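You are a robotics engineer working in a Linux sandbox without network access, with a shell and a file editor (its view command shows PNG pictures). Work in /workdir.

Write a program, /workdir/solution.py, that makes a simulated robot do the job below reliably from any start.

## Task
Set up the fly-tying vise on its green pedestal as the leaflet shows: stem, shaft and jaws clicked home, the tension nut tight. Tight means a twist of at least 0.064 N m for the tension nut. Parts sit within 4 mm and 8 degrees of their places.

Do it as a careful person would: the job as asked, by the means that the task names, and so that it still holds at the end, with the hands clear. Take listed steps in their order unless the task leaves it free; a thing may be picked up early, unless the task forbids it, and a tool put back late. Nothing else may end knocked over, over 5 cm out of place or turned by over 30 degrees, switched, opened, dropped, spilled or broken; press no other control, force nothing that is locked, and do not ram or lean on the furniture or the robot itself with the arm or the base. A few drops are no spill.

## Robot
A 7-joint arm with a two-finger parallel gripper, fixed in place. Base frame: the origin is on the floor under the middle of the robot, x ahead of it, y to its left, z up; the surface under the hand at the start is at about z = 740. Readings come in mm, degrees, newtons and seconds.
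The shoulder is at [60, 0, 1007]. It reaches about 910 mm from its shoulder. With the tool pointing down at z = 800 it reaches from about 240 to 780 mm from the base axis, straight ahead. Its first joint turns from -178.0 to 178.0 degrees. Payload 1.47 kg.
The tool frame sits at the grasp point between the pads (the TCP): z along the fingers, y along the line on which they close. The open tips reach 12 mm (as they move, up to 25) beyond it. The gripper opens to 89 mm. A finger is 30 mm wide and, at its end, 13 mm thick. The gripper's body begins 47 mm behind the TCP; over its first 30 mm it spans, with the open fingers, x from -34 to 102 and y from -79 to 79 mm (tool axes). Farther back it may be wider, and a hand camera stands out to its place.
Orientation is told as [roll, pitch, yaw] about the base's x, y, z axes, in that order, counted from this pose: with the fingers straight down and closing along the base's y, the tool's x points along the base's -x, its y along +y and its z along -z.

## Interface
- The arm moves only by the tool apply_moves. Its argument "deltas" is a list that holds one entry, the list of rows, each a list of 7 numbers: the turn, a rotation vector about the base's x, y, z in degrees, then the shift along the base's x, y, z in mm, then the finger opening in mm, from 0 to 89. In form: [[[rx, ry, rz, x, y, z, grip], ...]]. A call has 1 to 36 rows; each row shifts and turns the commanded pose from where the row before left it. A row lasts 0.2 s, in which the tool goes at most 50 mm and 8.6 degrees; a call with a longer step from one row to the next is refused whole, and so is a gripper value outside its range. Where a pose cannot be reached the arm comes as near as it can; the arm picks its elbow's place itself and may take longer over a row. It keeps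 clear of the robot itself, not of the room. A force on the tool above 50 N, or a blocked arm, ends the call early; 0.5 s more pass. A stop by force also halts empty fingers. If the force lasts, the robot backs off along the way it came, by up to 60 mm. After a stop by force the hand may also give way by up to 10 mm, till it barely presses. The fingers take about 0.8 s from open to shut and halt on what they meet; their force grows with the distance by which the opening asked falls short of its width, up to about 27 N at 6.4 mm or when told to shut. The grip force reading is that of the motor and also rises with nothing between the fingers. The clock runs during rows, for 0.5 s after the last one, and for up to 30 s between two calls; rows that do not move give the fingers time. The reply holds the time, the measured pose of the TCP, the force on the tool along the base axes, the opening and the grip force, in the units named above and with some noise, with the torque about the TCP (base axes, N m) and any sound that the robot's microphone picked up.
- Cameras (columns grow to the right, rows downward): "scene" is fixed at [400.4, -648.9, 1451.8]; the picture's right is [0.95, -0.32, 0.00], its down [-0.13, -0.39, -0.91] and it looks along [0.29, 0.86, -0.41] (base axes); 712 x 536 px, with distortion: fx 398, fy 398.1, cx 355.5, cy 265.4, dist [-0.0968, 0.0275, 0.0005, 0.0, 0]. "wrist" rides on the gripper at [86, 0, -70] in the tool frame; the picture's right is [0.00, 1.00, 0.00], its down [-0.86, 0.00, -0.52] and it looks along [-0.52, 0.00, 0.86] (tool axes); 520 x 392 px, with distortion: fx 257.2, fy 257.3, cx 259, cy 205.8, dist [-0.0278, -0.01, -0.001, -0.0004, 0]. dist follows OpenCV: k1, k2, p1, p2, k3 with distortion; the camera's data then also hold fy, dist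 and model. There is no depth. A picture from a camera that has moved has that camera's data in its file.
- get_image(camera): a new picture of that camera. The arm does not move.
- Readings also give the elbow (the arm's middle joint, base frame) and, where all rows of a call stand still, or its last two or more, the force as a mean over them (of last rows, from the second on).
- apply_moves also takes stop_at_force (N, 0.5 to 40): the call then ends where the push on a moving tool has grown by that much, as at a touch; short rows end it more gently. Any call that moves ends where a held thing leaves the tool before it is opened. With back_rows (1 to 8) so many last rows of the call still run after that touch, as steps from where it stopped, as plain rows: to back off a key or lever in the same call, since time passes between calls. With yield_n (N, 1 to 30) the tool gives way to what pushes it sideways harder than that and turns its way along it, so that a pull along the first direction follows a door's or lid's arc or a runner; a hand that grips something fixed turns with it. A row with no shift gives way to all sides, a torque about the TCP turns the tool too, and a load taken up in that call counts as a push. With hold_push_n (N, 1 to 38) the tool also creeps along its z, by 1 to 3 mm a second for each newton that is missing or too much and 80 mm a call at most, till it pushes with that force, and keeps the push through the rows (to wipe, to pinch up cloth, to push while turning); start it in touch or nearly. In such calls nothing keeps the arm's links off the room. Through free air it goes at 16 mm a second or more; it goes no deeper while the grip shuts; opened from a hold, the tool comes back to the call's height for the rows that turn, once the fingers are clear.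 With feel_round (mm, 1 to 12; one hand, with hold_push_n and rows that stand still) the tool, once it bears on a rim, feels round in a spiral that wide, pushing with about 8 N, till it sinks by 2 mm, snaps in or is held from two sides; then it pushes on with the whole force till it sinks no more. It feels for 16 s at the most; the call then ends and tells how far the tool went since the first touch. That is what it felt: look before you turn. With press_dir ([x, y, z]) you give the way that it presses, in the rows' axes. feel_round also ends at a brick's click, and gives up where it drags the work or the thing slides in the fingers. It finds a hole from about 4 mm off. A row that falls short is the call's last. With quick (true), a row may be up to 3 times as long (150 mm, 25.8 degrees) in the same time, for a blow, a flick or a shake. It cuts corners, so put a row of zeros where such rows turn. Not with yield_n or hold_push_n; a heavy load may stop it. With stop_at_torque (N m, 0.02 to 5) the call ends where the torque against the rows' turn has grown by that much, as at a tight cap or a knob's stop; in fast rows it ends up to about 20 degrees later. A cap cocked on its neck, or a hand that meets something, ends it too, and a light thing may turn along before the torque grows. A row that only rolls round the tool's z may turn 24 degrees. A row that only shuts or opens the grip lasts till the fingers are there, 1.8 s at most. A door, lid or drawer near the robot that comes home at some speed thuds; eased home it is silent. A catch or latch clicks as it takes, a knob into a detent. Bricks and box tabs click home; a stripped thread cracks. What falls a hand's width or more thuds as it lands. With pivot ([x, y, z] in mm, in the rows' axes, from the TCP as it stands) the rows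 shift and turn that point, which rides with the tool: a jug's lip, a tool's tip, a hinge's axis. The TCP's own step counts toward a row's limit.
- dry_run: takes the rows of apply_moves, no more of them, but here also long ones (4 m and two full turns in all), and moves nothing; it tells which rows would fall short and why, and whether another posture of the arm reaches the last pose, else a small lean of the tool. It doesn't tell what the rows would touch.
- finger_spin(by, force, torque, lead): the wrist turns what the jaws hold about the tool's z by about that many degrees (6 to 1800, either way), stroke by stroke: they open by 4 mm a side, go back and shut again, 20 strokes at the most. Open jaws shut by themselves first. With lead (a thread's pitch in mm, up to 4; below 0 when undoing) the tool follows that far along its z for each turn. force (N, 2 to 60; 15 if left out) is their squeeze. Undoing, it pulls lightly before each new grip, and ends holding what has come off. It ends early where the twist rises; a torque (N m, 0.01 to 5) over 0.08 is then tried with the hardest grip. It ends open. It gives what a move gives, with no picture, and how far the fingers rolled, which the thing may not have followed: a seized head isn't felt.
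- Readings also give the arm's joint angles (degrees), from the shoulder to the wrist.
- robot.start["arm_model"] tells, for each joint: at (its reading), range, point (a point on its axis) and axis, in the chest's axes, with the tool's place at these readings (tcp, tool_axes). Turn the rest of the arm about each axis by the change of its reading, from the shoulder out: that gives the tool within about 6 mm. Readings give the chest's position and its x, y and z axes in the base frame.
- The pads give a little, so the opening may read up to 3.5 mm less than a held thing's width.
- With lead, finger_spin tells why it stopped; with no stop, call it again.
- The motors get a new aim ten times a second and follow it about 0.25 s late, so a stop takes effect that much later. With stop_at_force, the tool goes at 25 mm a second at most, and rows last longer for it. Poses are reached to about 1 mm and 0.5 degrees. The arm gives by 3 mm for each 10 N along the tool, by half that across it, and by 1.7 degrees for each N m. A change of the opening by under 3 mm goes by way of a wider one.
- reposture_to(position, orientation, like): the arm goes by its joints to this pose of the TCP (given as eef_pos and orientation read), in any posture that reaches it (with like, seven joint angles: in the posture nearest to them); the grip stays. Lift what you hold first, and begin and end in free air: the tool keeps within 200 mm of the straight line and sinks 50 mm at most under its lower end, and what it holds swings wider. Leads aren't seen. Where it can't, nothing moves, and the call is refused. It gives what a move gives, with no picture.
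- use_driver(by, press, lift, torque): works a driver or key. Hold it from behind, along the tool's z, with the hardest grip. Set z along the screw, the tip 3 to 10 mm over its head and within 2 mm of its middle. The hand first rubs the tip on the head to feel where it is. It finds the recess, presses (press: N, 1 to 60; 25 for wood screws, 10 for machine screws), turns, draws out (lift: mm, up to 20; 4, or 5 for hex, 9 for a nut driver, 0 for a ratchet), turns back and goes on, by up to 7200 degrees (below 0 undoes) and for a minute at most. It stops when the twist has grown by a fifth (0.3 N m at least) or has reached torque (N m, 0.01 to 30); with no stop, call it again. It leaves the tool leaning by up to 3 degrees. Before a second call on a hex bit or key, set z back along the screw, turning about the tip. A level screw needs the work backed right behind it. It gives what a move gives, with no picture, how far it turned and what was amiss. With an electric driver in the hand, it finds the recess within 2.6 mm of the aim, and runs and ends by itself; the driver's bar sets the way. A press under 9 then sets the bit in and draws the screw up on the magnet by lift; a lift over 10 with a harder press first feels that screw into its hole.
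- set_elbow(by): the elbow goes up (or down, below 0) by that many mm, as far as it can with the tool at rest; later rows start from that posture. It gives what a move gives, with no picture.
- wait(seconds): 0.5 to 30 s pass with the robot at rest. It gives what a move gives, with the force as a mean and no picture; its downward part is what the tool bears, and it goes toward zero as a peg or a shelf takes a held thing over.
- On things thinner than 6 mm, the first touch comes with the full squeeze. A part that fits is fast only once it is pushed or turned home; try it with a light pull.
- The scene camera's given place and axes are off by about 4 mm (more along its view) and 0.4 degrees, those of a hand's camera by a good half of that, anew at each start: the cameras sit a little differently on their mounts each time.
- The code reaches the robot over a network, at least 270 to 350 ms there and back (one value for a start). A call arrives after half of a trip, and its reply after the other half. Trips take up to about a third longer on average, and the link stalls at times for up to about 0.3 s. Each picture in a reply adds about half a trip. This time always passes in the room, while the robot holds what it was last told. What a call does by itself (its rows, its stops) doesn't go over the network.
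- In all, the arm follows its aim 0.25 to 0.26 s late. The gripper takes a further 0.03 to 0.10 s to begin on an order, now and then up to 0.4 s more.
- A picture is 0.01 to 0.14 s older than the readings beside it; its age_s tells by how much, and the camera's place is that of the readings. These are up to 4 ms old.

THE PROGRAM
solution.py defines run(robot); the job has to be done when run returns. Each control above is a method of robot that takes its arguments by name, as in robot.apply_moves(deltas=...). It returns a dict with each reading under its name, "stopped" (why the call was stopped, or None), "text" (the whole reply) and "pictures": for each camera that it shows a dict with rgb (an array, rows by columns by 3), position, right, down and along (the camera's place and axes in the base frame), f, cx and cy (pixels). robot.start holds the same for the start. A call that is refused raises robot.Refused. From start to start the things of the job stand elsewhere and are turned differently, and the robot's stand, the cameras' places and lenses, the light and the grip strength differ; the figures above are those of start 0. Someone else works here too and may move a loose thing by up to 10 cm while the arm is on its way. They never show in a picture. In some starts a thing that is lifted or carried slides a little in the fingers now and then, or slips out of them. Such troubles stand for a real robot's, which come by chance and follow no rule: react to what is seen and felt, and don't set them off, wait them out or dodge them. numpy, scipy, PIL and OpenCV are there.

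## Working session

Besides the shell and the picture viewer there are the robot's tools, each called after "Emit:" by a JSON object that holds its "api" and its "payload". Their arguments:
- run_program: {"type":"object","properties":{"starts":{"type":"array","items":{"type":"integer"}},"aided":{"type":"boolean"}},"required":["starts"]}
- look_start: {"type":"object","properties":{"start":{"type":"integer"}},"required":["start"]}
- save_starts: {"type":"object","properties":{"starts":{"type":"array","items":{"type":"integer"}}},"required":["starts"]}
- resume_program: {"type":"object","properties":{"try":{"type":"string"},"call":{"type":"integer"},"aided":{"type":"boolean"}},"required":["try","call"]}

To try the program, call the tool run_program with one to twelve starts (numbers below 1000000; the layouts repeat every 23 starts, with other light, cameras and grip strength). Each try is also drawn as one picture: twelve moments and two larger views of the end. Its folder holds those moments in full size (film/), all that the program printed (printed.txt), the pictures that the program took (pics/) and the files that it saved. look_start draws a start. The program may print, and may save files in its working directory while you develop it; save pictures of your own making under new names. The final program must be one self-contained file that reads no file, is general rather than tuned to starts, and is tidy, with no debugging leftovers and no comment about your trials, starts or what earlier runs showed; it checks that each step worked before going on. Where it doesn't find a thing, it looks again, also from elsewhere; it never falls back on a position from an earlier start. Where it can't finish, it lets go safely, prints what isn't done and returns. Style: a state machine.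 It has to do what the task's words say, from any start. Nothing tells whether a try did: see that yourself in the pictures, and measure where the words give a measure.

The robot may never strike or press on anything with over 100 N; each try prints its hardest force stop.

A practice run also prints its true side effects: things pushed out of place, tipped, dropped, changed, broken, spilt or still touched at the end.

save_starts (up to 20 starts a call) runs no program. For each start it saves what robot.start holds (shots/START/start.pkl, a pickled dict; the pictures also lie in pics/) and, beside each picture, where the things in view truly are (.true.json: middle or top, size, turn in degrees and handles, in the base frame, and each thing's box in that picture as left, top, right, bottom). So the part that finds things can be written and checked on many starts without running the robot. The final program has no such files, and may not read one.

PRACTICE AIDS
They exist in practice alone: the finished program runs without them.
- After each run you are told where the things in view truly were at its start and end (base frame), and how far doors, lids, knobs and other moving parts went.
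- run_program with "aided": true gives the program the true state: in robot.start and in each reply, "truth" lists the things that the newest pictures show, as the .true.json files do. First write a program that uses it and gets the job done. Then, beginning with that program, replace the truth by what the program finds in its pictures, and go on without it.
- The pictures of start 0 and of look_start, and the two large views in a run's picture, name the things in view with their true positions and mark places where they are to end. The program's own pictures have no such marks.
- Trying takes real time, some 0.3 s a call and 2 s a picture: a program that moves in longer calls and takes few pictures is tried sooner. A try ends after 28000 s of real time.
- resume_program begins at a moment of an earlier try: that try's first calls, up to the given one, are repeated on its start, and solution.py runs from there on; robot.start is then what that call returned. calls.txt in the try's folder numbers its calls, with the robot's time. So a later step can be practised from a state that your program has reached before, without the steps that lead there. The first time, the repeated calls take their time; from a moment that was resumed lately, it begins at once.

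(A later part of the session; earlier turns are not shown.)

```bash
cd /workdir && ls && wc -l src/*.py dev/*.py
```

```text
dev
pics
runs
shots
solution.py
src
start0
   218 src/a_geom.py
   113 src/b_kinematics.py
   209 src/c_vision.py
   198 src/d_parts.py
    66 src/e_arm.py
   265 src/f_plan.py
    18 src/g_find.py
    74 dev/base.py
     8 dev/build.py
    17 dev/dbg.py
   101 dev/dimfit.py
    29 dev/fit1.py
    19 dev/fit2.py
    16 dev/fit3.py
    51 dev/fit4.py
     9 dev/fit5.py
    10 dev/kin.py
    16 dev/leaf.py
    32 dev/lib.py
    12 dev/mont.py
     6 dev/mont2.py
    17 dev/noise.py
    23 dev/orth.py
    24 dev/rec.py
    10 dev/sheet.py
    16 dev/showsurvey.py
     9 dev/st.py
    13 dev/sv.py
    10 dev/t_board.py
     9 dev/t_dbg.py
    14 dev/t_fix.py
     3 dev/t_g.py
    10 dev/t_green.py
    18 dev/t_ik.py
     7 dev/t_jaw.py
     7 dev/t_mount.py
    11 dev/t_plan.py
     5 dev/t_x.py
    11 dev/t_y.py
    14 dev/tab.py
   141 dev/x_job.py
    14 dev/x_run.py
    17 dev/x_survey.py
    14 dev/x_w1.py
  1904 total
```

```bash
cd /workdir && cat src/a_geom.py src/b_kinematics.py
```

```text
from dataclasses import dataclass
from functools import cached_property
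from itertools import product

import cv2
import numpy as np
from scipy.spatial.transform import Rotation

# ---------------------------------------------------------------------------
# Geometry. Lengths are in mm, angles in degrees, poses are 4 x 4 matrices.
# ---------------------------------------------------------------------------

X, Y, Z = np.eye(3)


def vec(*values):
    return np.array(values, float)


def norm(v):
    return float(np.linalg.norm(v))


def unit(v):
    v = np.asarray(v, float)
    return v / np.maximum(np.linalg.norm(v, axis=-1, keepdims=True), 1e-12)


def wrap(angle):
    return (angle + 180.0) % 360.0 - 180.0


def heading(angle):
    return vec(np.cos(np.radians(angle)), np.sin(np.radians(angle)), 0)


def bearing(v):
    return float(np.degrees(np.arctan2(v[1], v[0])))


def angle_between(a, b):
    return float(np.degrees(np.arccos(np.clip(unit(a) @ unit(b), -1, 1))))


def rotation(rotvec):
    return cv2.Rodrigues(np.radians(np.asarray(rotvec, float)))[0]


def rotvec(matrix):
    return np.degrees(Rotation.from_matrix(matrix[:3, :3]).as_rotvec())


def pose(position=(0, 0, 0), axes=None):
    result = np.eye(4)
    result[:3, 3] = position
    if axes is not None:
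        result[:3, :3] = axes
    return result


def shift(*offset):
    return pose(offset[0] if len(offset) == 1 else offset)


def turn(axis, angle, about=(0, 0, 0)):
    axes = rotation(unit(axis) * angle)
    return pose(np.asarray(about, float) - axes @ about, axes)


def inverse(at):
    return pose(-at[:3, :3].T @ at[:3, 3], at[:3, :3].T)


def apply(at, points):
    return np.asarray(points, float) @ at[:3, :3].T + at[:3, 3]


def frame(z_axis, x_hint=None):
    """Axes with the given z, and with x as near to the hint as can be."""
    z_axis = unit(z_axis)
    if x_hint is None:
        x_hint = X if abs(z_axis[0]) < 0.9 else Y
    x_axis = unit(x_hint - z_axis * (z_axis @ x_hint))
    return np.array([x_axis, np.cross(z_axis, x_axis), z_axis]).T


def blend(first, second, share):
    axes = rotation(rotvec(second @ inverse(first)) * share) @ first[:3, :3]
    return pose(first[:3, 3] * (1 - share) + second[:3, 3] * share, axes)


def gap(first, second):
    """Distance and angle between two poses."""
    return norm(first[:3, 3] - second[:3, 3]), norm(rotvec(second @ inverse(first)))


def stations(length, spacing):
    count = max(1, int(length / spacing + 0.637))
    return (np.arange(count) + 0.5) / count


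class Shape:
    """A rigid thing: edges to match in pictures, convex solids that hide
    them, and points on its surface for keeping clear of it."""

    def __init__(self, spacing=1.5):
        self.spacing = spacing
        self.creases = np.zeros((0, 6))    # point, tangent
        self.rounds = np.zeros((0, 8))     # centre, axis, radius, slope
        self.solids = []                   # planes as rows [normal, offset]
        self.cloud = np.zeros((0, 3))
        self.bounds = np.zeros((0, 2, 3))  # a box round each solid

    def skin(self, points):
        self.cloud = np.vstack([self.cloud, points])
        self.bounds = np.vstack([self.bounds, [[points.min(0), points.max(0)]]])

    def line(self, start, end):
        start, end = vec(*start), vec(*end)
        points = start + np.outer(stations(norm(end - start), self.spacing), end - start)
        tangents = np.tile(unit(end - start), (len(points), 1))
        self.creases = np.vstack([self.creases, np.c_[points, tangents]])
        return self

    def loop(self, corners):
        for k, corner in enumerate(corners):
            self.line(corners[k - 1], corner)
        return self

    def square(self, centre, axis, side):
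        u, v, _ = frame(axis).T * side / 2
        return self.loop([vec(*centre) + a * u + b * v for a, b in ((1, 1), (1, -1), (-1, -1), (-1, 1))])

    def circle(self, centre, axis, radius):
        u, v, _ = frame(axis).T
        phase = 2 * np.pi * stations(2 * np.pi * radius, self.spacing)[:, None]
        points = vec(*centre) + radius * (u * np.cos(phase) + v * np.sin(phase))
        self.creases = np.vstack([self.creases, np.c_[points, v * np.cos(phase) - u * np.sin(phase)]])
        return self

    def box(self, centre, size, edges=True, at=np.eye(4)):
        centre, half, axes = apply(at, centre), vec(*size) / 2, at[:3, :3].T
        normals = np.vstack([axes, -axes])
        self.solids.append(np.c_[normals, normals @ centre + np.r_[half, half]])
        grid = np.stack(np.meshgrid(*[np.linspace(-h, h, int(h / 3) + 2) for h in half]), -1).reshape(-1, 3)
        grid = grid[(np.abs(grid) > half - 1e-6).any(1)]
        self.skin(centre + grid @ axes)
        u = axes * half[:, None]
        for k in range(3 if edges else 0):
            for a, b in ((1, 1), (1, -1), (-1, -1), (-1, 1)):
                middle = centre + a * u[k - 1] + b * u[k - 2]
                self.line(middle - u[k], middle + u[k])
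        return self

    def rod(self, start, end, radius, end_radius=None, rims="", edges=True):
        """A cylinder or cone; rims names its sharp ends, 's' and 'e'."""
        start, end = vec(*start), vec(*end)
        end_radius = radius if end_radius is None else end_radius
        length, axis = norm(end - start), unit(end - start)
        slope = (end_radius - radius) / length
        if edges:
            along = stations(length, self.spacing) * length
            rows = np.c_[start + np.outer(along, axis), np.tile(axis, (len(along), 1)),
                         radius + slope * along, np.full(len(along), slope)]
            self.rounds = np.vstack([self.rounds, rows])
        u, v, _ = frame(axis).T
        phase = np.arange(16)[:, None] * np.pi / 8
        spokes = u * np.cos(phase) + v * np.sin(phase)
        normals = unit(spokes - slope * axis)
        sides = np.c_[normals, (normals * (start + 0.98 * radius * spokes)).sum(1)]
        self.solids.append(np.vstack([sides, np.r_[axis, axis @ end], np.r_[-axis, -axis @ start]]))
        self.skin(np.vstack([start + axis * s + spokes[::1 if radius > 7 else 2 if radius > 3 else 4] * (radius + slope * s)
                             for s in np.linspace(0, length, int(length / 6) + 2)]))
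        if "s" in rims:
            self.circle(start, axis, radius)
        if "e" in rims:
            self.circle(end, axis, end_radius)
        return self

    def tube(self, start, end, radius, bore):
        self.rod(start, end, radius, rims="se")
        axis = vec(*end) - start
        return self.circle(start, axis, bore).circle(end, axis, bore)

    def edges(self, eye):
        """Points and tangents of the creases and of the outlines seen from eye."""
        centre, axis = self.rounds[:, :3], self.rounds[:, 3:6]
        radius, slope = self.rounds[:, 6:7], self.rounds[:, 7:8]
        along = ((eye - centre) * axis).sum(1, keepdims=True)
        across = eye - centre - along * axis
        cos = (radius + slope * along) / np.maximum(np.linalg.norm(across, axis=1, keepdims=True), 1e-6)
        exists = np.abs(cos[:, 0]) < 0.9
        cos = np.clip(cos, -1, 1)
        u = unit(across)
        v = np.cross(axis, u) * np.sqrt(1 - cos ** 2)
        spokes = [u * cos + v, u * cos - v]
        points = np.vstack([self.creases[:, :3]] + [centre + radius * s for s in spokes])
        tangents = np.vstack([self.creases[:, 3:]] + [unit(axis + slope * s) for s in spokes])
        return points, tangents, np.r_[np.ones(len(self.creases), bool), exists, exists]

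    def hides(self, points, eye, grow=-0.1):
        """Which of the points the solids hide from eye."""
        hidden = np.zeros(len(points), bool)
        for planes in self.solids:
            outside = points @ planes[:, :3].T - planes[:, 3] - grow
            rate = (planes[:, :3] @ eye - planes[:, 3] - grow) - outside
            crossing = -outside / np.where(np.abs(rate) < 1e-9, 1e-9, rate)
            enters = np.where(rate < -1e-9, crossing, 0).max(1)
            leaves = np.where(rate >= -1e-9, crossing, 1).min(1)
            hidden |= np.maximum(enters, 0) < np.minimum(leaves, 1)
        return hidden

    def distance(self, points):
        """A lower bound on how far each point is outside the solids."""
        result = np.full(len(points), 1e6)
        for planes in self.solids:
            result = np.minimum(result, (points @ planes[:, :3].T - planes[:, 3]).max(1))
        return result
# ---------------------------------------------------------------------------
# The arm's kinematics and the hand's shape.
# ---------------------------------------------------------------------------

SHOULDER = vec(60, 0, 1007)
UPPER_ARM, FOREARM = vec(52.5, 0, 293), vec(-77.5, 0, 342.6)
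WRIST_TO_FLANGE, FLANGE_TO_TCP = vec(-76, 0, 97), vec(0, 0, 149.8)
TOOL_TWIST = np.diag([-1.0, -1, 1])
TOOL_DOWN = np.diag([-1.0, 1, -1])
JOINT_LOW = vec(-170, -110, -170, 3, -170, -90, -170)
JOINT_HIGH = vec(170, 112, 170, 165, 170, 170, 170)
CAMERA_MOUNT = pose((85.5, 0, -70.3), rotation((-24.368, -24.367, 87.587)))
WIDE_OPEN = 89.0


def about(axis, angles):
    """Rotation matrices about y or z, one for each angle."""
    cos, sin = np.cos(np.radians(angles)), np.sin(np.radians(angles))
    result = np.zeros(np.shape(angles) + (3, 3))
    i, j, k = (2, 0, 1) if axis == "y" else (0, 1, 2)
    result[..., i, i] = result[..., j, j] = cos
    result[..., j, i], result[..., i, j], result[..., k, k] = sin, -sin, 1
    return result


def forward(joints):
    """The tool's pose and the places of shoulder, elbow, wrist and flange."""
    q = np.moveaxis(np.asarray(joints, float), -1, 0)
    upper = about("z", q[0]) @ about("y", q[1]) @ about("z", q[2])
    fore = upper @ about("y", q[3])
    hand = fore @ about("z", q[4]) @ about("y", q[5])
    elbow = SHOULDER + upper @ UPPER_ARM
    wrist = elbow + fore @ FOREARM
    flange = wrist + hand @ WRIST_TO_FLANGE
    tool = np.zeros(q.shape[1:] + (4, 4))
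    tool[..., :3, :3] = hand @ about("z", q[6]) @ TOOL_TWIST
    tool[..., :3, 3], tool[..., 3, 3] = flange + hand @ FLANGE_TO_TCP, 1
    return tool, np.stack([SHOULDER + 0 * elbow, elbow, wrist, flange], -2)


def triad(first, second):
    side = unit(np.cross(first, second))
    return np.stack([first, side, np.cross(first, side)], -1)


def postures(tool, rolls=np.arange(-168.0, 169, 2)):
    """The joint angles that reach the pose, for each angle of the last joint."""
    hand = tool[:3, :3] @ TOOL_TWIST @ about("z", -rolls)
    reach = tool[:3, 3] - hand @ (WRIST_TO_FLANGE + FLANGE_TO_TCP) - SHOULDER
    a, b = norm(UPPER_ARM), norm(FOREARM)
    bend = ((reach ** 2).sum(1) - a * a - b * b) / (2 * a * b)
    q4 = angle_between(UPPER_ARM, FOREARM) + np.degrees(np.arccos(np.clip(bend, -1, 1)))
    elbow = about("y", q4)
    line, own_line = unit(reach), unit(UPPER_ARM + elbow @ FOREARM)
    cos = (own_line * elbow[:, :, 2]).sum(1)
    sin = np.sqrt(1 - cos ** 2)
    lean = (hand[:, :, 1] * line).sum(1)
    u = unit(hand[:, :, 1] - lean[:, None] * line)
    swivel = -cos * lean / np.maximum(sin * np.sqrt(1 - lean ** 2), 1e-9)
    keep = np.tile((np.abs(bend) < 0.985) & (np.abs(swivel) < 1), 2)
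    if not keep.any():
        return np.zeros((0, 7))
    aside = np.cross(line, u) * np.sqrt(np.maximum(1 - swivel ** 2, 0))[:, None]
    fore = np.vstack([cos[:, None] * line + sin[:, None] * (swivel[:, None] * u + s * aside) for s in (1, -1)])[keep]
    index = np.tile(np.arange(len(rolls)), 2)[keep]
    upper = triad(line[index], fore) @ triad(own_line[index], elbow[index, :, 2]).transpose(0, 2, 1)
    rest = (upper @ elbow[index]).transpose(0, 2, 1) @ hand[index]
    q = np.degrees(np.c_[np.arctan2(upper[:, 1, 2], upper[:, 0, 2]), np.arccos(np.clip(upper[:, 2, 2], -1, 1)),
                         np.arctan2(upper[:, 2, 1], -upper[:, 2, 0]), np.radians(q4[index]),
                         np.arctan2(-rest[:, 0, 1], rest[:, 1, 1]), np.arctan2(-rest[:, 2, 0], rest[:, 2, 2]),
                         np.radians(rolls[index])])
    q = np.vstack([q, wrap(q * vec(1, -1, 1, 1, 1, 1, 1) + vec(180, 0, 180, 0, 0, 0, 0))])
    return q[((q > JOINT_LOW) & (q < JOINT_HIGH)).all(1)]


def strain(joints):
    """How awkward postures are: elbow out to the side, joints near their ends."""
    places = forward(joints)[1]
    line = unit(places[..., 2, :] - SHOULDER)
    out = places[..., 1, :] - SHOULDER
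    out = unit(out - line * (out * line).sum(-1, keepdims=True))
    swivel = np.degrees(np.arccos(np.clip((out * unit(Z - line * line[..., 2:])).sum(-1), -1, 1)))
    room = np.minimum(joints - JOINT_LOW, JOINT_HIGH - joints)
    return ((swivel / 45) ** 2 + (np.maximum(0, 1 - room / 25) ** 2).sum(-1) + (joints[..., 2] / 90) ** 2
            + (joints[..., 4] / 130) ** 2 + (np.maximum(0, 60 - joints[..., 3]) / 20) ** 2)


def tip_reach(opening):
    """How far the finger tips stand beyond the TCP."""
    return np.sqrt(55 ** 2 - ((opening - 19) / 2) ** 2) - 29.8


def hand_boxes(opening):
    """The hand as boxes in the tool frame: rows of low and high corners. The
    first four are the pads and their backs."""
    tip, half = tip_reach(opening), opening / 2
    fingers = [(-15, half, tip - 38, 15, half + 6, tip), (-15, half + 6, tip - 45, 15, half + 13, tip - 8),
               (-15, half, -50, 15, half + 27, tip - 38)]
    mirrored = [(x0, -y1, z0, x1, -y0, z1) for x0, y0, z0, x1, y1, z1 in fingers]
    body = [(-15, -84, -90, 15, 84, -45), (-37, -52, -150, 37, 52, -47), (-52, -35, -125, -30, 35, -80),
            (30, -18, -110, 114, 18, -62)]
    return np.array(fingers[:2] + mirrored[:2] + [fingers[2], mirrored[2]] + body, float).reshape(-1, 2, 3)


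def box_distances(boxes, points):
    """Signed distances, boxes by points."""
    outside = np.maximum(boxes[:, None, 0] - points, points - boxes[:, None, 1])
    return np.linalg.norm(np.maximum(outside, 0), axis=2) + np.minimum(outside.max(2), 0)


def box_corners(boxes):
    choice = np.array([(i, j, k) for i in (0, 1) for j in (0, 1) for k in (0, 1)])
    return boxes[:, choice, np.arange(3)]
```

```bash
cd /workdir && cat src/c_vision.py src/d_parts.py
```

```text
# ---------------------------------------------------------------------------
# Pictures, and fitting a shape's edges to them.
# ---------------------------------------------------------------------------


class Picture:
    """A picture freed of distortion. Its camera sits at carrier @ mount; the
    mount is shared between pictures, so that calibrating it improves all."""

    def __init__(self, shot, carrier=None, mount=None, opening=None):
        self.focal = vec(shot["f"], shot.get("fy", shot["f"]))
        self.centre = vec(shot["cx"], shot["cy"])
        matrix = np.array([[self.focal[0], 0, shot["cx"]], [0, self.focal[1], shot["cy"]], [0, 0, 1]])
        self.size = vec(*shot["rgb"].shape[1::-1])
        maps = cv2.initUndistortRectifyMap(matrix, np.array(shot.get("dist", np.zeros(5)), float), None, matrix,
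                                           shot["rgb"].shape[1::-1], cv2.CV_32FC1)
        self.rgb = cv2.remap(np.ascontiguousarray(shot["rgb"]), *maps, cv2.INTER_CUBIC,
                             borderMode=cv2.BORDER_REPLICATE)
        if carrier is None:
            carrier, mount = pose(shot["position"], frame(shot["along"], vec(*shot["right"]))), np.eye(4)
        self.carrier, self.mount, self.opening = carrier, mount, opening
        self.maps = {}

    @property
    def camera(self):
        return self.carrier @ self.mount

    @property
    def eye(self):
        return self.camera[:3, 3]

    @cached_property
    def tones(self):
        """Colours on a scale that gives dark edges their due."""
        return cv2.GaussianBlur(np.sqrt(self.rgb.astype(np.float32) + 4) * 16, (0, 0), 0.6)

    @cached_property
    def logs(self):
        return np.log(cv2.GaussianBlur(self.rgb.astype(np.float32), (0, 0), 1.0) + 6)

    @property
    def greenness(self):
        """A measure that warm or cold light leaves alone."""
        return self.logs @ np.float32([-0.6, 1, -0.4])

    @cached_property
    def clear(self):
        """The pixels that the fingers leave free."""
        mask = np.zeros(self.rgb.shape[:2], np.uint8)
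        mask[4:-4, 4:-4] = 1
        if self.opening is not None:
            for corners in box_corners(hand_boxes(self.opening)[:7]):
                corners[:, 2] = np.maximum(corners[:, 2], -55)
                pixels = self.project(apply(self.carrier, corners))[0]
                cv2.fillConvexPoly(mask, cv2.convexHull(np.round(pixels).astype(np.int32)), 0)
        return cv2.erode(mask, np.ones((5, 5), np.uint8)).astype(bool)

    def edge_map(self, slack):
        """For each pixel and each of eight directions, from 0 to 255: is there
        an edge with that normal within so many pixels?"""
        if slack not in self.maps:
            dx, dy = (cv2.Sobel(self.tones, cv2.CV_32F, k, 1 - k, scale=1 / 8) for k in (1, 0))
            xx, yy, xy = (dx * dx).sum(2), (dy * dy).sum(2), (dx * dy).sum(2)
            power, normal = np.hypot(xx - yy, 2 * xy), np.arctan2(2 * xy, xx - yy)
            strength = 255 * power / (power + 50 + 0.5 * cv2.dilate(power, np.ones((3, 3)))) * 1.5
            disc = cv2.getStructuringElement(cv2.MORPH_ELLIPSE, (2 * slack + 1, 2 * slack + 1))
            layers = [strength * np.maximum(np.cos(normal - k * np.pi / 4), 0) ** 2 for k in range(8)]
            layers = [cv2.GaussianBlur(cv2.dilate(layer, disc), (0, 0), 0.3 + slack / 3) for layer in layers]
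            self.maps[slack] = np.dstack(layers).astype(np.uint8)
        return self.maps[slack]

    def project(self, points):
        """Pixels of the points, and their depths."""
        camera = self.camera
        local = (points - camera[:3, 3]) @ camera[:3, :3]
        return local[..., :2] / np.maximum(local[..., 2:], 1) * self.focal + self.centre, local[..., 2]

    def on_level(self, pixels, height):
        """Where the pixels' rays meet a level plane."""
        rays = np.c_[(pixels - self.centre) / self.focal, np.ones(len(pixels))] @ self.camera[:3, :3].T
        return self.eye + rays * ((height - self.eye[2]) / np.minimum(rays[:, 2:], -1e-3))

    def read(self, image, pixels):
        index = np.clip(np.round(pixels), 0, self.size - 1).astype(int)
        return image[index[..., 1], index[..., 0]]

    def shows(self, points):
        pixels, depth = self.project(points)
        return self.read(self.clear, pixels) & (depth > 20)

    def peaks(self, pixels, normals, reach):
        """Offsets and weights of the picture's edges along each normal."""
        steps = np.arange(-reach - 1, reach + 1.01, 0.5)
        tangents = np.c_[-normals[:, 1], normals[:, 0]]
        profile = 0
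        for aside in (-1, 0, 1):
            places = ((pixels + aside * tangents)[:, None] + steps[:, None] * normals[:, None]).astype(np.float32)
            profile = profile + cv2.remap(self.tones, places, None, cv2.INTER_CUBIC,
                                          borderMode=cv2.BORDER_REPLICATE) / 3
        slope = np.linalg.norm(profile[:, 2:] - profile[:, :-2], axis=2)
        before, here, after = slope[:, :-2], slope[:, 1:-1], slope[:, 2:]
        is_peak = (here > before) & (here >= after)
        offsets = steps[2:-2] + 0.25 * (before - after) / np.minimum(before - 2 * here + after, -1e-6)
        weights = here ** 2 / (here ** 2 + 100) * (0.3 + 0.7 * here / (here.max(1, keepdims=True) + 1e-6))
        return offsets * is_peak, weights * is_peak


ROUGH = ((9, 3.5), (7, 2.5), (5, 1.7), (4, 1.1), (3, 0.8))
FINE = ROUGH[2:]


def visible_edges(shape, at, picture, screens=()):
    """The shape's edge points that the picture shows, with their pixels and
    their normals in the picture. Screens are (shape, pose) pairs in the way."""
    eye = apply(inverse(at), picture.eye)
    points, tangents, exists = shape.edges(eye)
    points, tangents = points[exists], tangents[exists]
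    placed = apply(at, points)
    pixels, depth = picture.project(placed)
    along = picture.project(placed + 0.1 * tangents @ at[:3, :3].T)[0] - pixels
    keep = picture.shows(placed) & (np.linalg.norm(along, axis=1) * depth > 0.025 * picture.focal[0])
    keep[keep] = ~shape.hides(points[keep], eye)
    for other, other_at in screens:
        back = inverse(other_at)
        keep[keep] = ~other.hides(apply(back, placed[keep]), apply(back, picture.eye), -0.4)
    along = unit(along[keep])
    return placed[keep], pixels[keep], np.c_[-along[:, 1], along[:, 0]]


@dataclass
class Match:
    at: np.ndarray
    score: float
    points: int


def fit(shape, guess, spread, pictures, screens=(), schedule=ROUGH, calibrate=False):
    """Moves the shape until its edges lie on the pictures' edges. The spread
    tells how far it may be from the guess: three shifts and three turns.
    With calibrate, the camera's mount on the hand is corrected as well."""
    at = guess.copy()
    limits = np.r_[spread, (2, 2, 3, 0.3, 0.3, 0.3) if calibrate else [1e-4] * 6, [0.25] * 3 * len(pictures)]
    total = np.zeros(len(limits))
    for reach, sigma in schedule:
        rows, offsets, weights = [], [], []
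        for k, picture in enumerate(pictures):
            points, pixels, normals = visible_edges(shape, at, picture, screens)
            if len(points) < 4:
                continue
            axes, depth = picture.camera[:3, :3], picture.project(points)[1]
            pull = np.c_[normals * picture.focal, -(normals * (pixels - picture.centre)).sum(1)] / depth[:, None]
            pull = pull @ axes.T
            row = np.zeros((len(points), len(limits)))
            row[:, :6] = np.c_[pull, np.radians(np.cross(points - at[:3, 3], pull))]
            row[:, 6:12] = -np.c_[pull @ axes, np.radians(np.cross(points - picture.eye, pull)) @ axes]
            row[:, 12 + 3 * k:15 + 3 * k] = -pull
            slack = row[:, 12:] @ total[12:]
            offset, weight = picture.peaks(pixels + slack[:, None] * normals, normals, reach)
            rows.append(row), offsets.append(offset), weights.append(weight)
        if not rows:
            return Match(guess, 0.0, 0)
        rows, offsets, weights = np.vstack(rows), np.vstack(offsets), np.vstack(weights)
        stiffness, change = 6 * sigma ** 2 / limits ** 2, np.zeros(len(limits))
        for _ in range(8):
            belief = weights * np.exp(-0.5 * ((offsets - (rows @ change)[:, None]) / sigma) ** 2)
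            belief /= belief.sum(1, keepdims=True) + 0.1
            change = np.linalg.solve(rows.T @ (rows * belief.sum(1)[:, None]) + np.diag(stiffness),
                                     rows.T @ (belief * offsets).sum(1) - stiffness * total)
        total += change
        at = pose(at[:3, 3] + change[:3], rotation(change[3:6]) @ at[:3, :3])
        if calibrate:
            pictures[0].mount[:] = pictures[0].mount @ pose(change[6:9], rotation(change[9:12]))
    agreement = (weights * np.exp(-0.5 * ((offsets - (rows @ change)[:, None]) / 0.8) ** 2)).max(1)
    return Match(at, float(agreement.sum() / (len(agreement) + 5)), len(agreement))


def sweep(shape, at, offsets, pictures, step, screens=(), most=70):
    """How well the shape's edges agree with the pictures when it is shifted by
    each of the offsets, which lie a step apart."""
    total, count = np.zeros(len(offsets)), np.full(len(offsets), 0.4)
    for picture in pictures:
        points, _, normals = visible_edges(shape, at, picture, screens)
        if len(points) < 8:
            continue
        keep = np.linspace(0, len(points) - 1, min(most, len(points))).astype(int)
        points, normals = points[keep], normals[keep]
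        direction = np.round(np.arctan2(normals[:, 1], normals[:, 0]) / np.pi * 8).astype(int) % 8
        slack = int(np.clip(round(0.5 * step * picture.focal[0] / norm(points.mean(0) - picture.eye)), 1, 4))
        pixels = np.clip(picture.project(offsets[:, None] + points)[0] + 0.5, 0, picture.size - 1).astype(int)
        seen = picture.clear[pixels[..., 1], pixels[..., 0]]
        total += (picture.edge_map(slack)[pixels[..., 1], pixels[..., 0], direction] * seen).mean(1) / 255
        count += seen.mean(1)
    return total / count


def grid(reach, step):
    line = np.arange(-int(reach / step), int(reach / step) + 1) * float(step)
    return np.stack(np.meshgrid(line, line, [0]), -1).reshape(-1, 3)


def search(shape, guess, reach, turns, pictures, screens=(), step=2.0):
    """The best level shift within reach, with the best of the turns."""
    offsets, best = grid(reach, step), (-1, guess)
    for angle in turns:
        at = turn(Z, angle, guess[:3, 3]) @ guess
        scores = sweep(shape, at, offsets, pictures, step, screens)
        if scores.max() > best[0]:
            best = scores.max(), shift(offsets[scores.argmax()]) @ at
    return best[1]
# ---------------------------------------------------------------------------
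# The kit. Places on the vise are given in the pedestal's frame: its origin is
# on the table under its middle, x runs to the socket's end, and the pegs are
# on the side of -y.
# ---------------------------------------------------------------------------

TABLE = 740.0
BOARD_SIDE, BOARD_TOP = 250.0, 8.0
PEDESTAL_SIZE = vec(170, 110, 16)
SOCKET = vec(50, 18, 37.6)
RED_PEG, YELLOW_PEG, RING = vec(-22, -33.7, 16), vec(18, -33.7, 16), vec(-62.4, -31.8, 16)
STEM_FOOT = vec(50, 18, 16)
AXLE = STEM_FOOT + (0, 0, 164)
LEVEL = frame(X, Z)


@dataclass
class Pinch:
    """A way to hold a part: the pads close along across, on the stretch from
    start to end, and the hand likes to come along approach."""
    start: tuple
    end: tuple
    across: np.ndarray
    width: float
    approach: np.ndarray
    cost: float = 0.0


@dataclass
class Part:
    name: str
    shape: Shape
    goal: np.ndarray            # its pose on the vise
    way: np.ndarray             # the direction in which it goes on
    depth: float                # its travel from first touch to home
    pinches: list
    spins: int = 1              # how many turns about its z leave it the same
    flip: np.ndarray = None     # the half turn that leaves it the same

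    def __post_init__(self):
        self.twins = [turn(Z, 360 * k / self.spins) for k in range(self.spins)]
        if self.flip is not None:
            self.twins += [self.flip @ twin for twin in self.twins]
        self.middle = (self.shape.cloud.min(0) + self.shape.cloud.max(0)) / 2
        self.radius = np.linalg.norm(self.shape.cloud - self.middle, axis=1).max()


def slab(shape, x0, x1, width, z0, z1, **options):
    return shape.box(((x0 + x1) / 2, 0, (z0 + z1) / 2), (x1 - x0, width, z1 - z0), **options)


def upright(radius, bore, height):
    return Shape().tube((0, 0, 0), (0, 0, height), radius, bore)


def round_pinch(radius, low, high, cost=0.0):
    return Pinch((0, 0, low), (0, 0, high), Y, 2 * radius, -Z, cost)


def ring_part(name, radius, bore, height, goal, way, depth):
    return Part(name, upright(radius, bore, height), goal, way, depth, [round_pinch(radius, 0, height)],
                24, turn(X, 180, (0, 0, height / 2)))


def spool(name, peg):
    shape = Shape().tube((0, 0, 27), (0, 0, 29), 10.8, 3.2).tube((0, 0, 0), (0, 0, 2), 10.8, 3.2)
    shape.rod((0, 0, 2), (0, 0, 27), 10)
    return Part(name, shape, shift(peg), -Z, 20, [round_pinch(10.3, 0, 29)], 24, turn(X, 180, (0, 0, 14.5)))


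def cup():
    return Part("stacker cup", upright(9.3, 7.4, 32), shift(RING), -Z, 7.5, [round_pinch(9.3, 10, 32)], 24)


def funnel():
    shape = Shape().rod((0, 0, 24), (0, 0, 36), 10.7, rims="se").circle((0, 0, 36), Z, 8.8)
    shape.rod((0, 0, 0), (0, 0, 24), 6.95, rims="s")
    return Part("stacker funnel", shape, shift(RING + 8 * Z), -Z, 24, [round_pinch(10.7, 24, 36)], 24)


def stem():
    shape = Shape(2).box((0, 0, 10), (8.6, 8.6, 20)).rod((0, 0, 20), (0, 0, 60.2), 6.3, rims="se")
    shape.rod((0, 0, 60.2), (0, 0, 135.1), 4.66, rims="e")
    shape.spacing = 1
    shape.box((0, 0, 143.1), (6.4, 6.4, 16))
    pinches = [Pinch((0, 0, 110), (0, 0, 135), heading(a), 9.3, -Z, 0.01 * (a % 90 > 0)) for a in (0, 30, 60)]
    return Part("stem", shape, shift(STEM_FOOT), -Z, 20, pinches, 4)


def cradle():
    shape = upright(9.8, 5.2, 13.2)
    shape.spacing = 3
    shape.rod((-9.8, 0, 7.7), (-132, 0, 7.7), 2.1).rod((-142, 0, 17), (-142, 0, 81), 2.1)
    shape.rod((-132, 0, 7.7), (-142, 0, 17), 2.1, edges=False)
    for side in (-1, 1):
        shape.rod((-142, 0, 81), (-142, 14 * side, 92), 1.8)
    return Part("bobbin cradle", shape, shift(STEM_FOOT + 70.2 * Z), -Z, 81, [round_pinch(9.8, 0, 13.2)])


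def sight_arm():
    shape = upright(9.85, 5.5, 13.4)
    shape.spacing = 2
    shape.rod((0, 9.85, 6.7), (0, 36, 6.7), 2.4).rod((-10, 45.4, 6.7), (-81.8, 45.4, 6.7), 2.4)
    shape.rod((0, 36, 6.7), (-10, 45.4, 6.7), 2.4, edges=False).box((-99.4, 45.4, 11.8), (35, 10.6, 20.4))
    for side in (-1.85, 1.85):
        shape.line((-81.8, 45.4 + side, 22), (-116.9, 45.4 + side, 22))
    return Part("sight arm", shape, shift(STEM_FOOT + 98.9 * Z), -Z, 52, [Pinch((0, 0, 0), (0, 0, 13.4), X, 19.7, -Z)])


def plate():
    shape = Shape(3).box((0, 0, 31.3), (84.5, 2.4, 62.6))
    pinches = [Pinch((0, 0, 40), (0, 0, 62.6), Y, 2.4, -Z)]
    return Part("sight plate", shape, shift(STEM_FOOT + (-99.4, 45.4, 108)), -Z, 13, pinches, 2,
                turn(X, 180, (0, 0, 31.3)))


def head():
    shape = Shape().rod((-15.6, 0, 0), (-11, 0, 0), 12.8, rims="se").circle((-15.6, 0, 0), X, 4.5)
    shape.rod((-11, 0, 0), (13.7, 0, 0), 10.85, rims="se").circle((13.7, 0, 0), X, 5.3)
    slab(shape, -8.4, 8.4, 16.8, -29, -9.5)
    pinches = [Pinch((-1, 0, -9), (-1, 0, 9), X, 29.3, -Z), Pinch((-4, 0, 0), (13, 0, 0), Y, 21.7, -Z, 0.1)]
    return Part("head", shape, shift(AXLE), -Z, 16, pinches)


def shaft():
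    shape = slab(Shape(), -33.5, -18.9, 14.7, -37.7, -23.1).square((-33.5, 0, -30.4), X, 9)
    slab(shape, -18.9, -10.5, 9, -37.7, 7.2)
    shape.rod((-9.7, 0, 0), (0, 0, 0), 7.7, rims="se").rod((0, 0, 0), (34, 0, 0), 3.9, rims="e")
    slab(shape, 34, 43.4, 5.6, -2.8, 2.8).rod((43.4, 0, 0), (51.5, 0, 0), 2.3)
    pinches = [Pinch((-22, 0, -27), (-6, 0, 0), Y, 15.2, -Z)]
    return Part("shaft", shape, shift(AXLE - 15.6 * X), X, 51.5, pinches)


def crank():
    shape = Shape().box((0, 0, 0), (17.8, 17.8, 9.4)).square((0, 0, 4.7), Z, 7.4).square((0, 0, -4.7), Z, 7.4)
    shape.rod((8.9, 0, 0), (50.4, 0, 0), 2.3).rod((50.4, 0, 0), (55.9, 0, 0), 3.3, 6.3)
    shape.rod((55.9, 0, 0), (62, 0, 0), 6.3).rod((62, 0, 0), (68.1, 0, 0), 6.3, 3.3)
    pinches = [Pinch((0, 0, -4.7), (0, 0, 4.7), Y, 17.8, -Z)]
    return Part("crank", shape, pose(AXLE + 22.6 * X, LEVEL), -X, 18, pinches, 1, turn(X, 180))


def jaw():
    shape = slab(slab(Shape(), -5.9, 0, 10.6, -5.3, 5.3), 0, 14, 7.5, -3.75, 3.75)
    shape.rod((-4, 0, 0), (-26.4, 0, 15.2), 5.85, rims="e").rod((-26.4, 0, 15.2), (-45.8, 0, 28.4), 4.5, 0.7, edges=False)
    shape.rod((-19, -10, 9), (-1, -10.5, -2), 1.7, edges=False)
    up = vec(0.563, 0, 0.827)
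    for i, j in ((1, 1), (1, -1), (-1, 1), (-1, -1)):
        shape.line(vec(-26.4, 0, 15.2) + 4.45 * i * Y + 4.25 * j * up, vec(-45.8, 0, 28.4) + i * Y + 1.2 * j * up)
    pinches = [Pinch((-8, -3.1, 2.7), (-25, -3.1, 14.2), Y, 17.9, -Z)]
    return Part("jaws", shape, shift(AXLE + (-49.1, 0, -30.4)), X, 14, pinches)


PARTS = {part.name: part for part in (
    spool("red spool", RED_PEG), spool("yellow spool", YELLOW_PEG), cup(), funnel(), stem(),
    ring_part("stop collar", 10.65, 5.65, 10, shift(STEM_FOOT + 60.2 * Z), -Z, 91),
    cradle(),
    ring_part("spacer sleeve", 7.9, 4.95, 15.5, shift(STEM_FOOT + 83.4 * Z), -Z, 68),
    sight_arm(), plate(), head(), shaft(),
    ring_part("washer", 9.8, 4.2, 4, pose(AXLE + 13.7 * X, LEVEL), -X, 22),
    crank(),
    ring_part("tension nut", 10.65, 3.8, 10, pose(AXLE + 27.4 * X, LEVEL), -X, 8.5),
    jaw())}


def pedestal_shape():
    length, width, height = PEDESTAL_SIZE
    shape = Shape(1.5).box((0, 0, height / 2), PEDESTAL_SIZE, edges=False)
    shape.box((*SOCKET[:2], (height + SOCKET[2]) / 2), (21.8, 21.8, SOCKET[2] - height)).square(SOCKET, Z, 10.7)
    for peg in (RED_PEG, YELLOW_PEG):
        shape.rod(peg, peg + 17.7 * Z, 2.85, rims="s").rod(peg + 17.7 * Z, peg + 19.5 * Z, 2.85, 1.4, edges=False)
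    shape.tube(RING, RING + 7 * Z, 12.8, 10)
    shape.spacing = 5
    return shape.loop([(a * (length / 2 - 1), b * (width / 2 - 1), height - 1)
                       for a, b in ((1, 1), (1, -1), (-1, -1), (-1, 1))])


def board_shape(pegs, blocks):
    """A board with its top at z = 0: pegs as x, y, radius, blocks as x, y, size."""
    half = BOARD_SIDE / 2
    shape = Shape(6).loop([(half, half, 0), (half, -half, 0), (-half, -half, 0), (-half, half, 0)])
    shape.cloud = shape.creases[:, :3]
    shape.spacing = 2
    for x, y, radius in pegs:
        shape.rod((x, y, 0), (x, y, 8), radius, rims="e")
    for x, y, size in blocks:
        shape.box((x, y, size[2] / 2), size)
    return shape


PEDESTAL = pedestal_shape()
BOARDS = {
    "stem board": board_shape([(95.5, 27, 4.5), (96, -34, 4.5), (96, -95.5, 4.5), (34.5, -96, 4.5), (-36.5, -96, 3),
                               (-92.5, -96, 3)],
                              [(-95, 94.5, (23.5, 23.5, 20.5)), (-20.5, 104.6, (62, 12, 10))]),
    "head board": board_shape([(-90, -38, 6), (60, -29.5, 6), (60, 25.5, 3.5), (-61, -97, 13), (10, -96.5, 11.5),
                               (-36.6, -40, 6)],
                              [(-20.5, 14.6, (18.8, 18, 17.5)), (49.2, 84.6, (10, 25, 33)), (7, 84.6, (14, 25, 9))]),
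}
```

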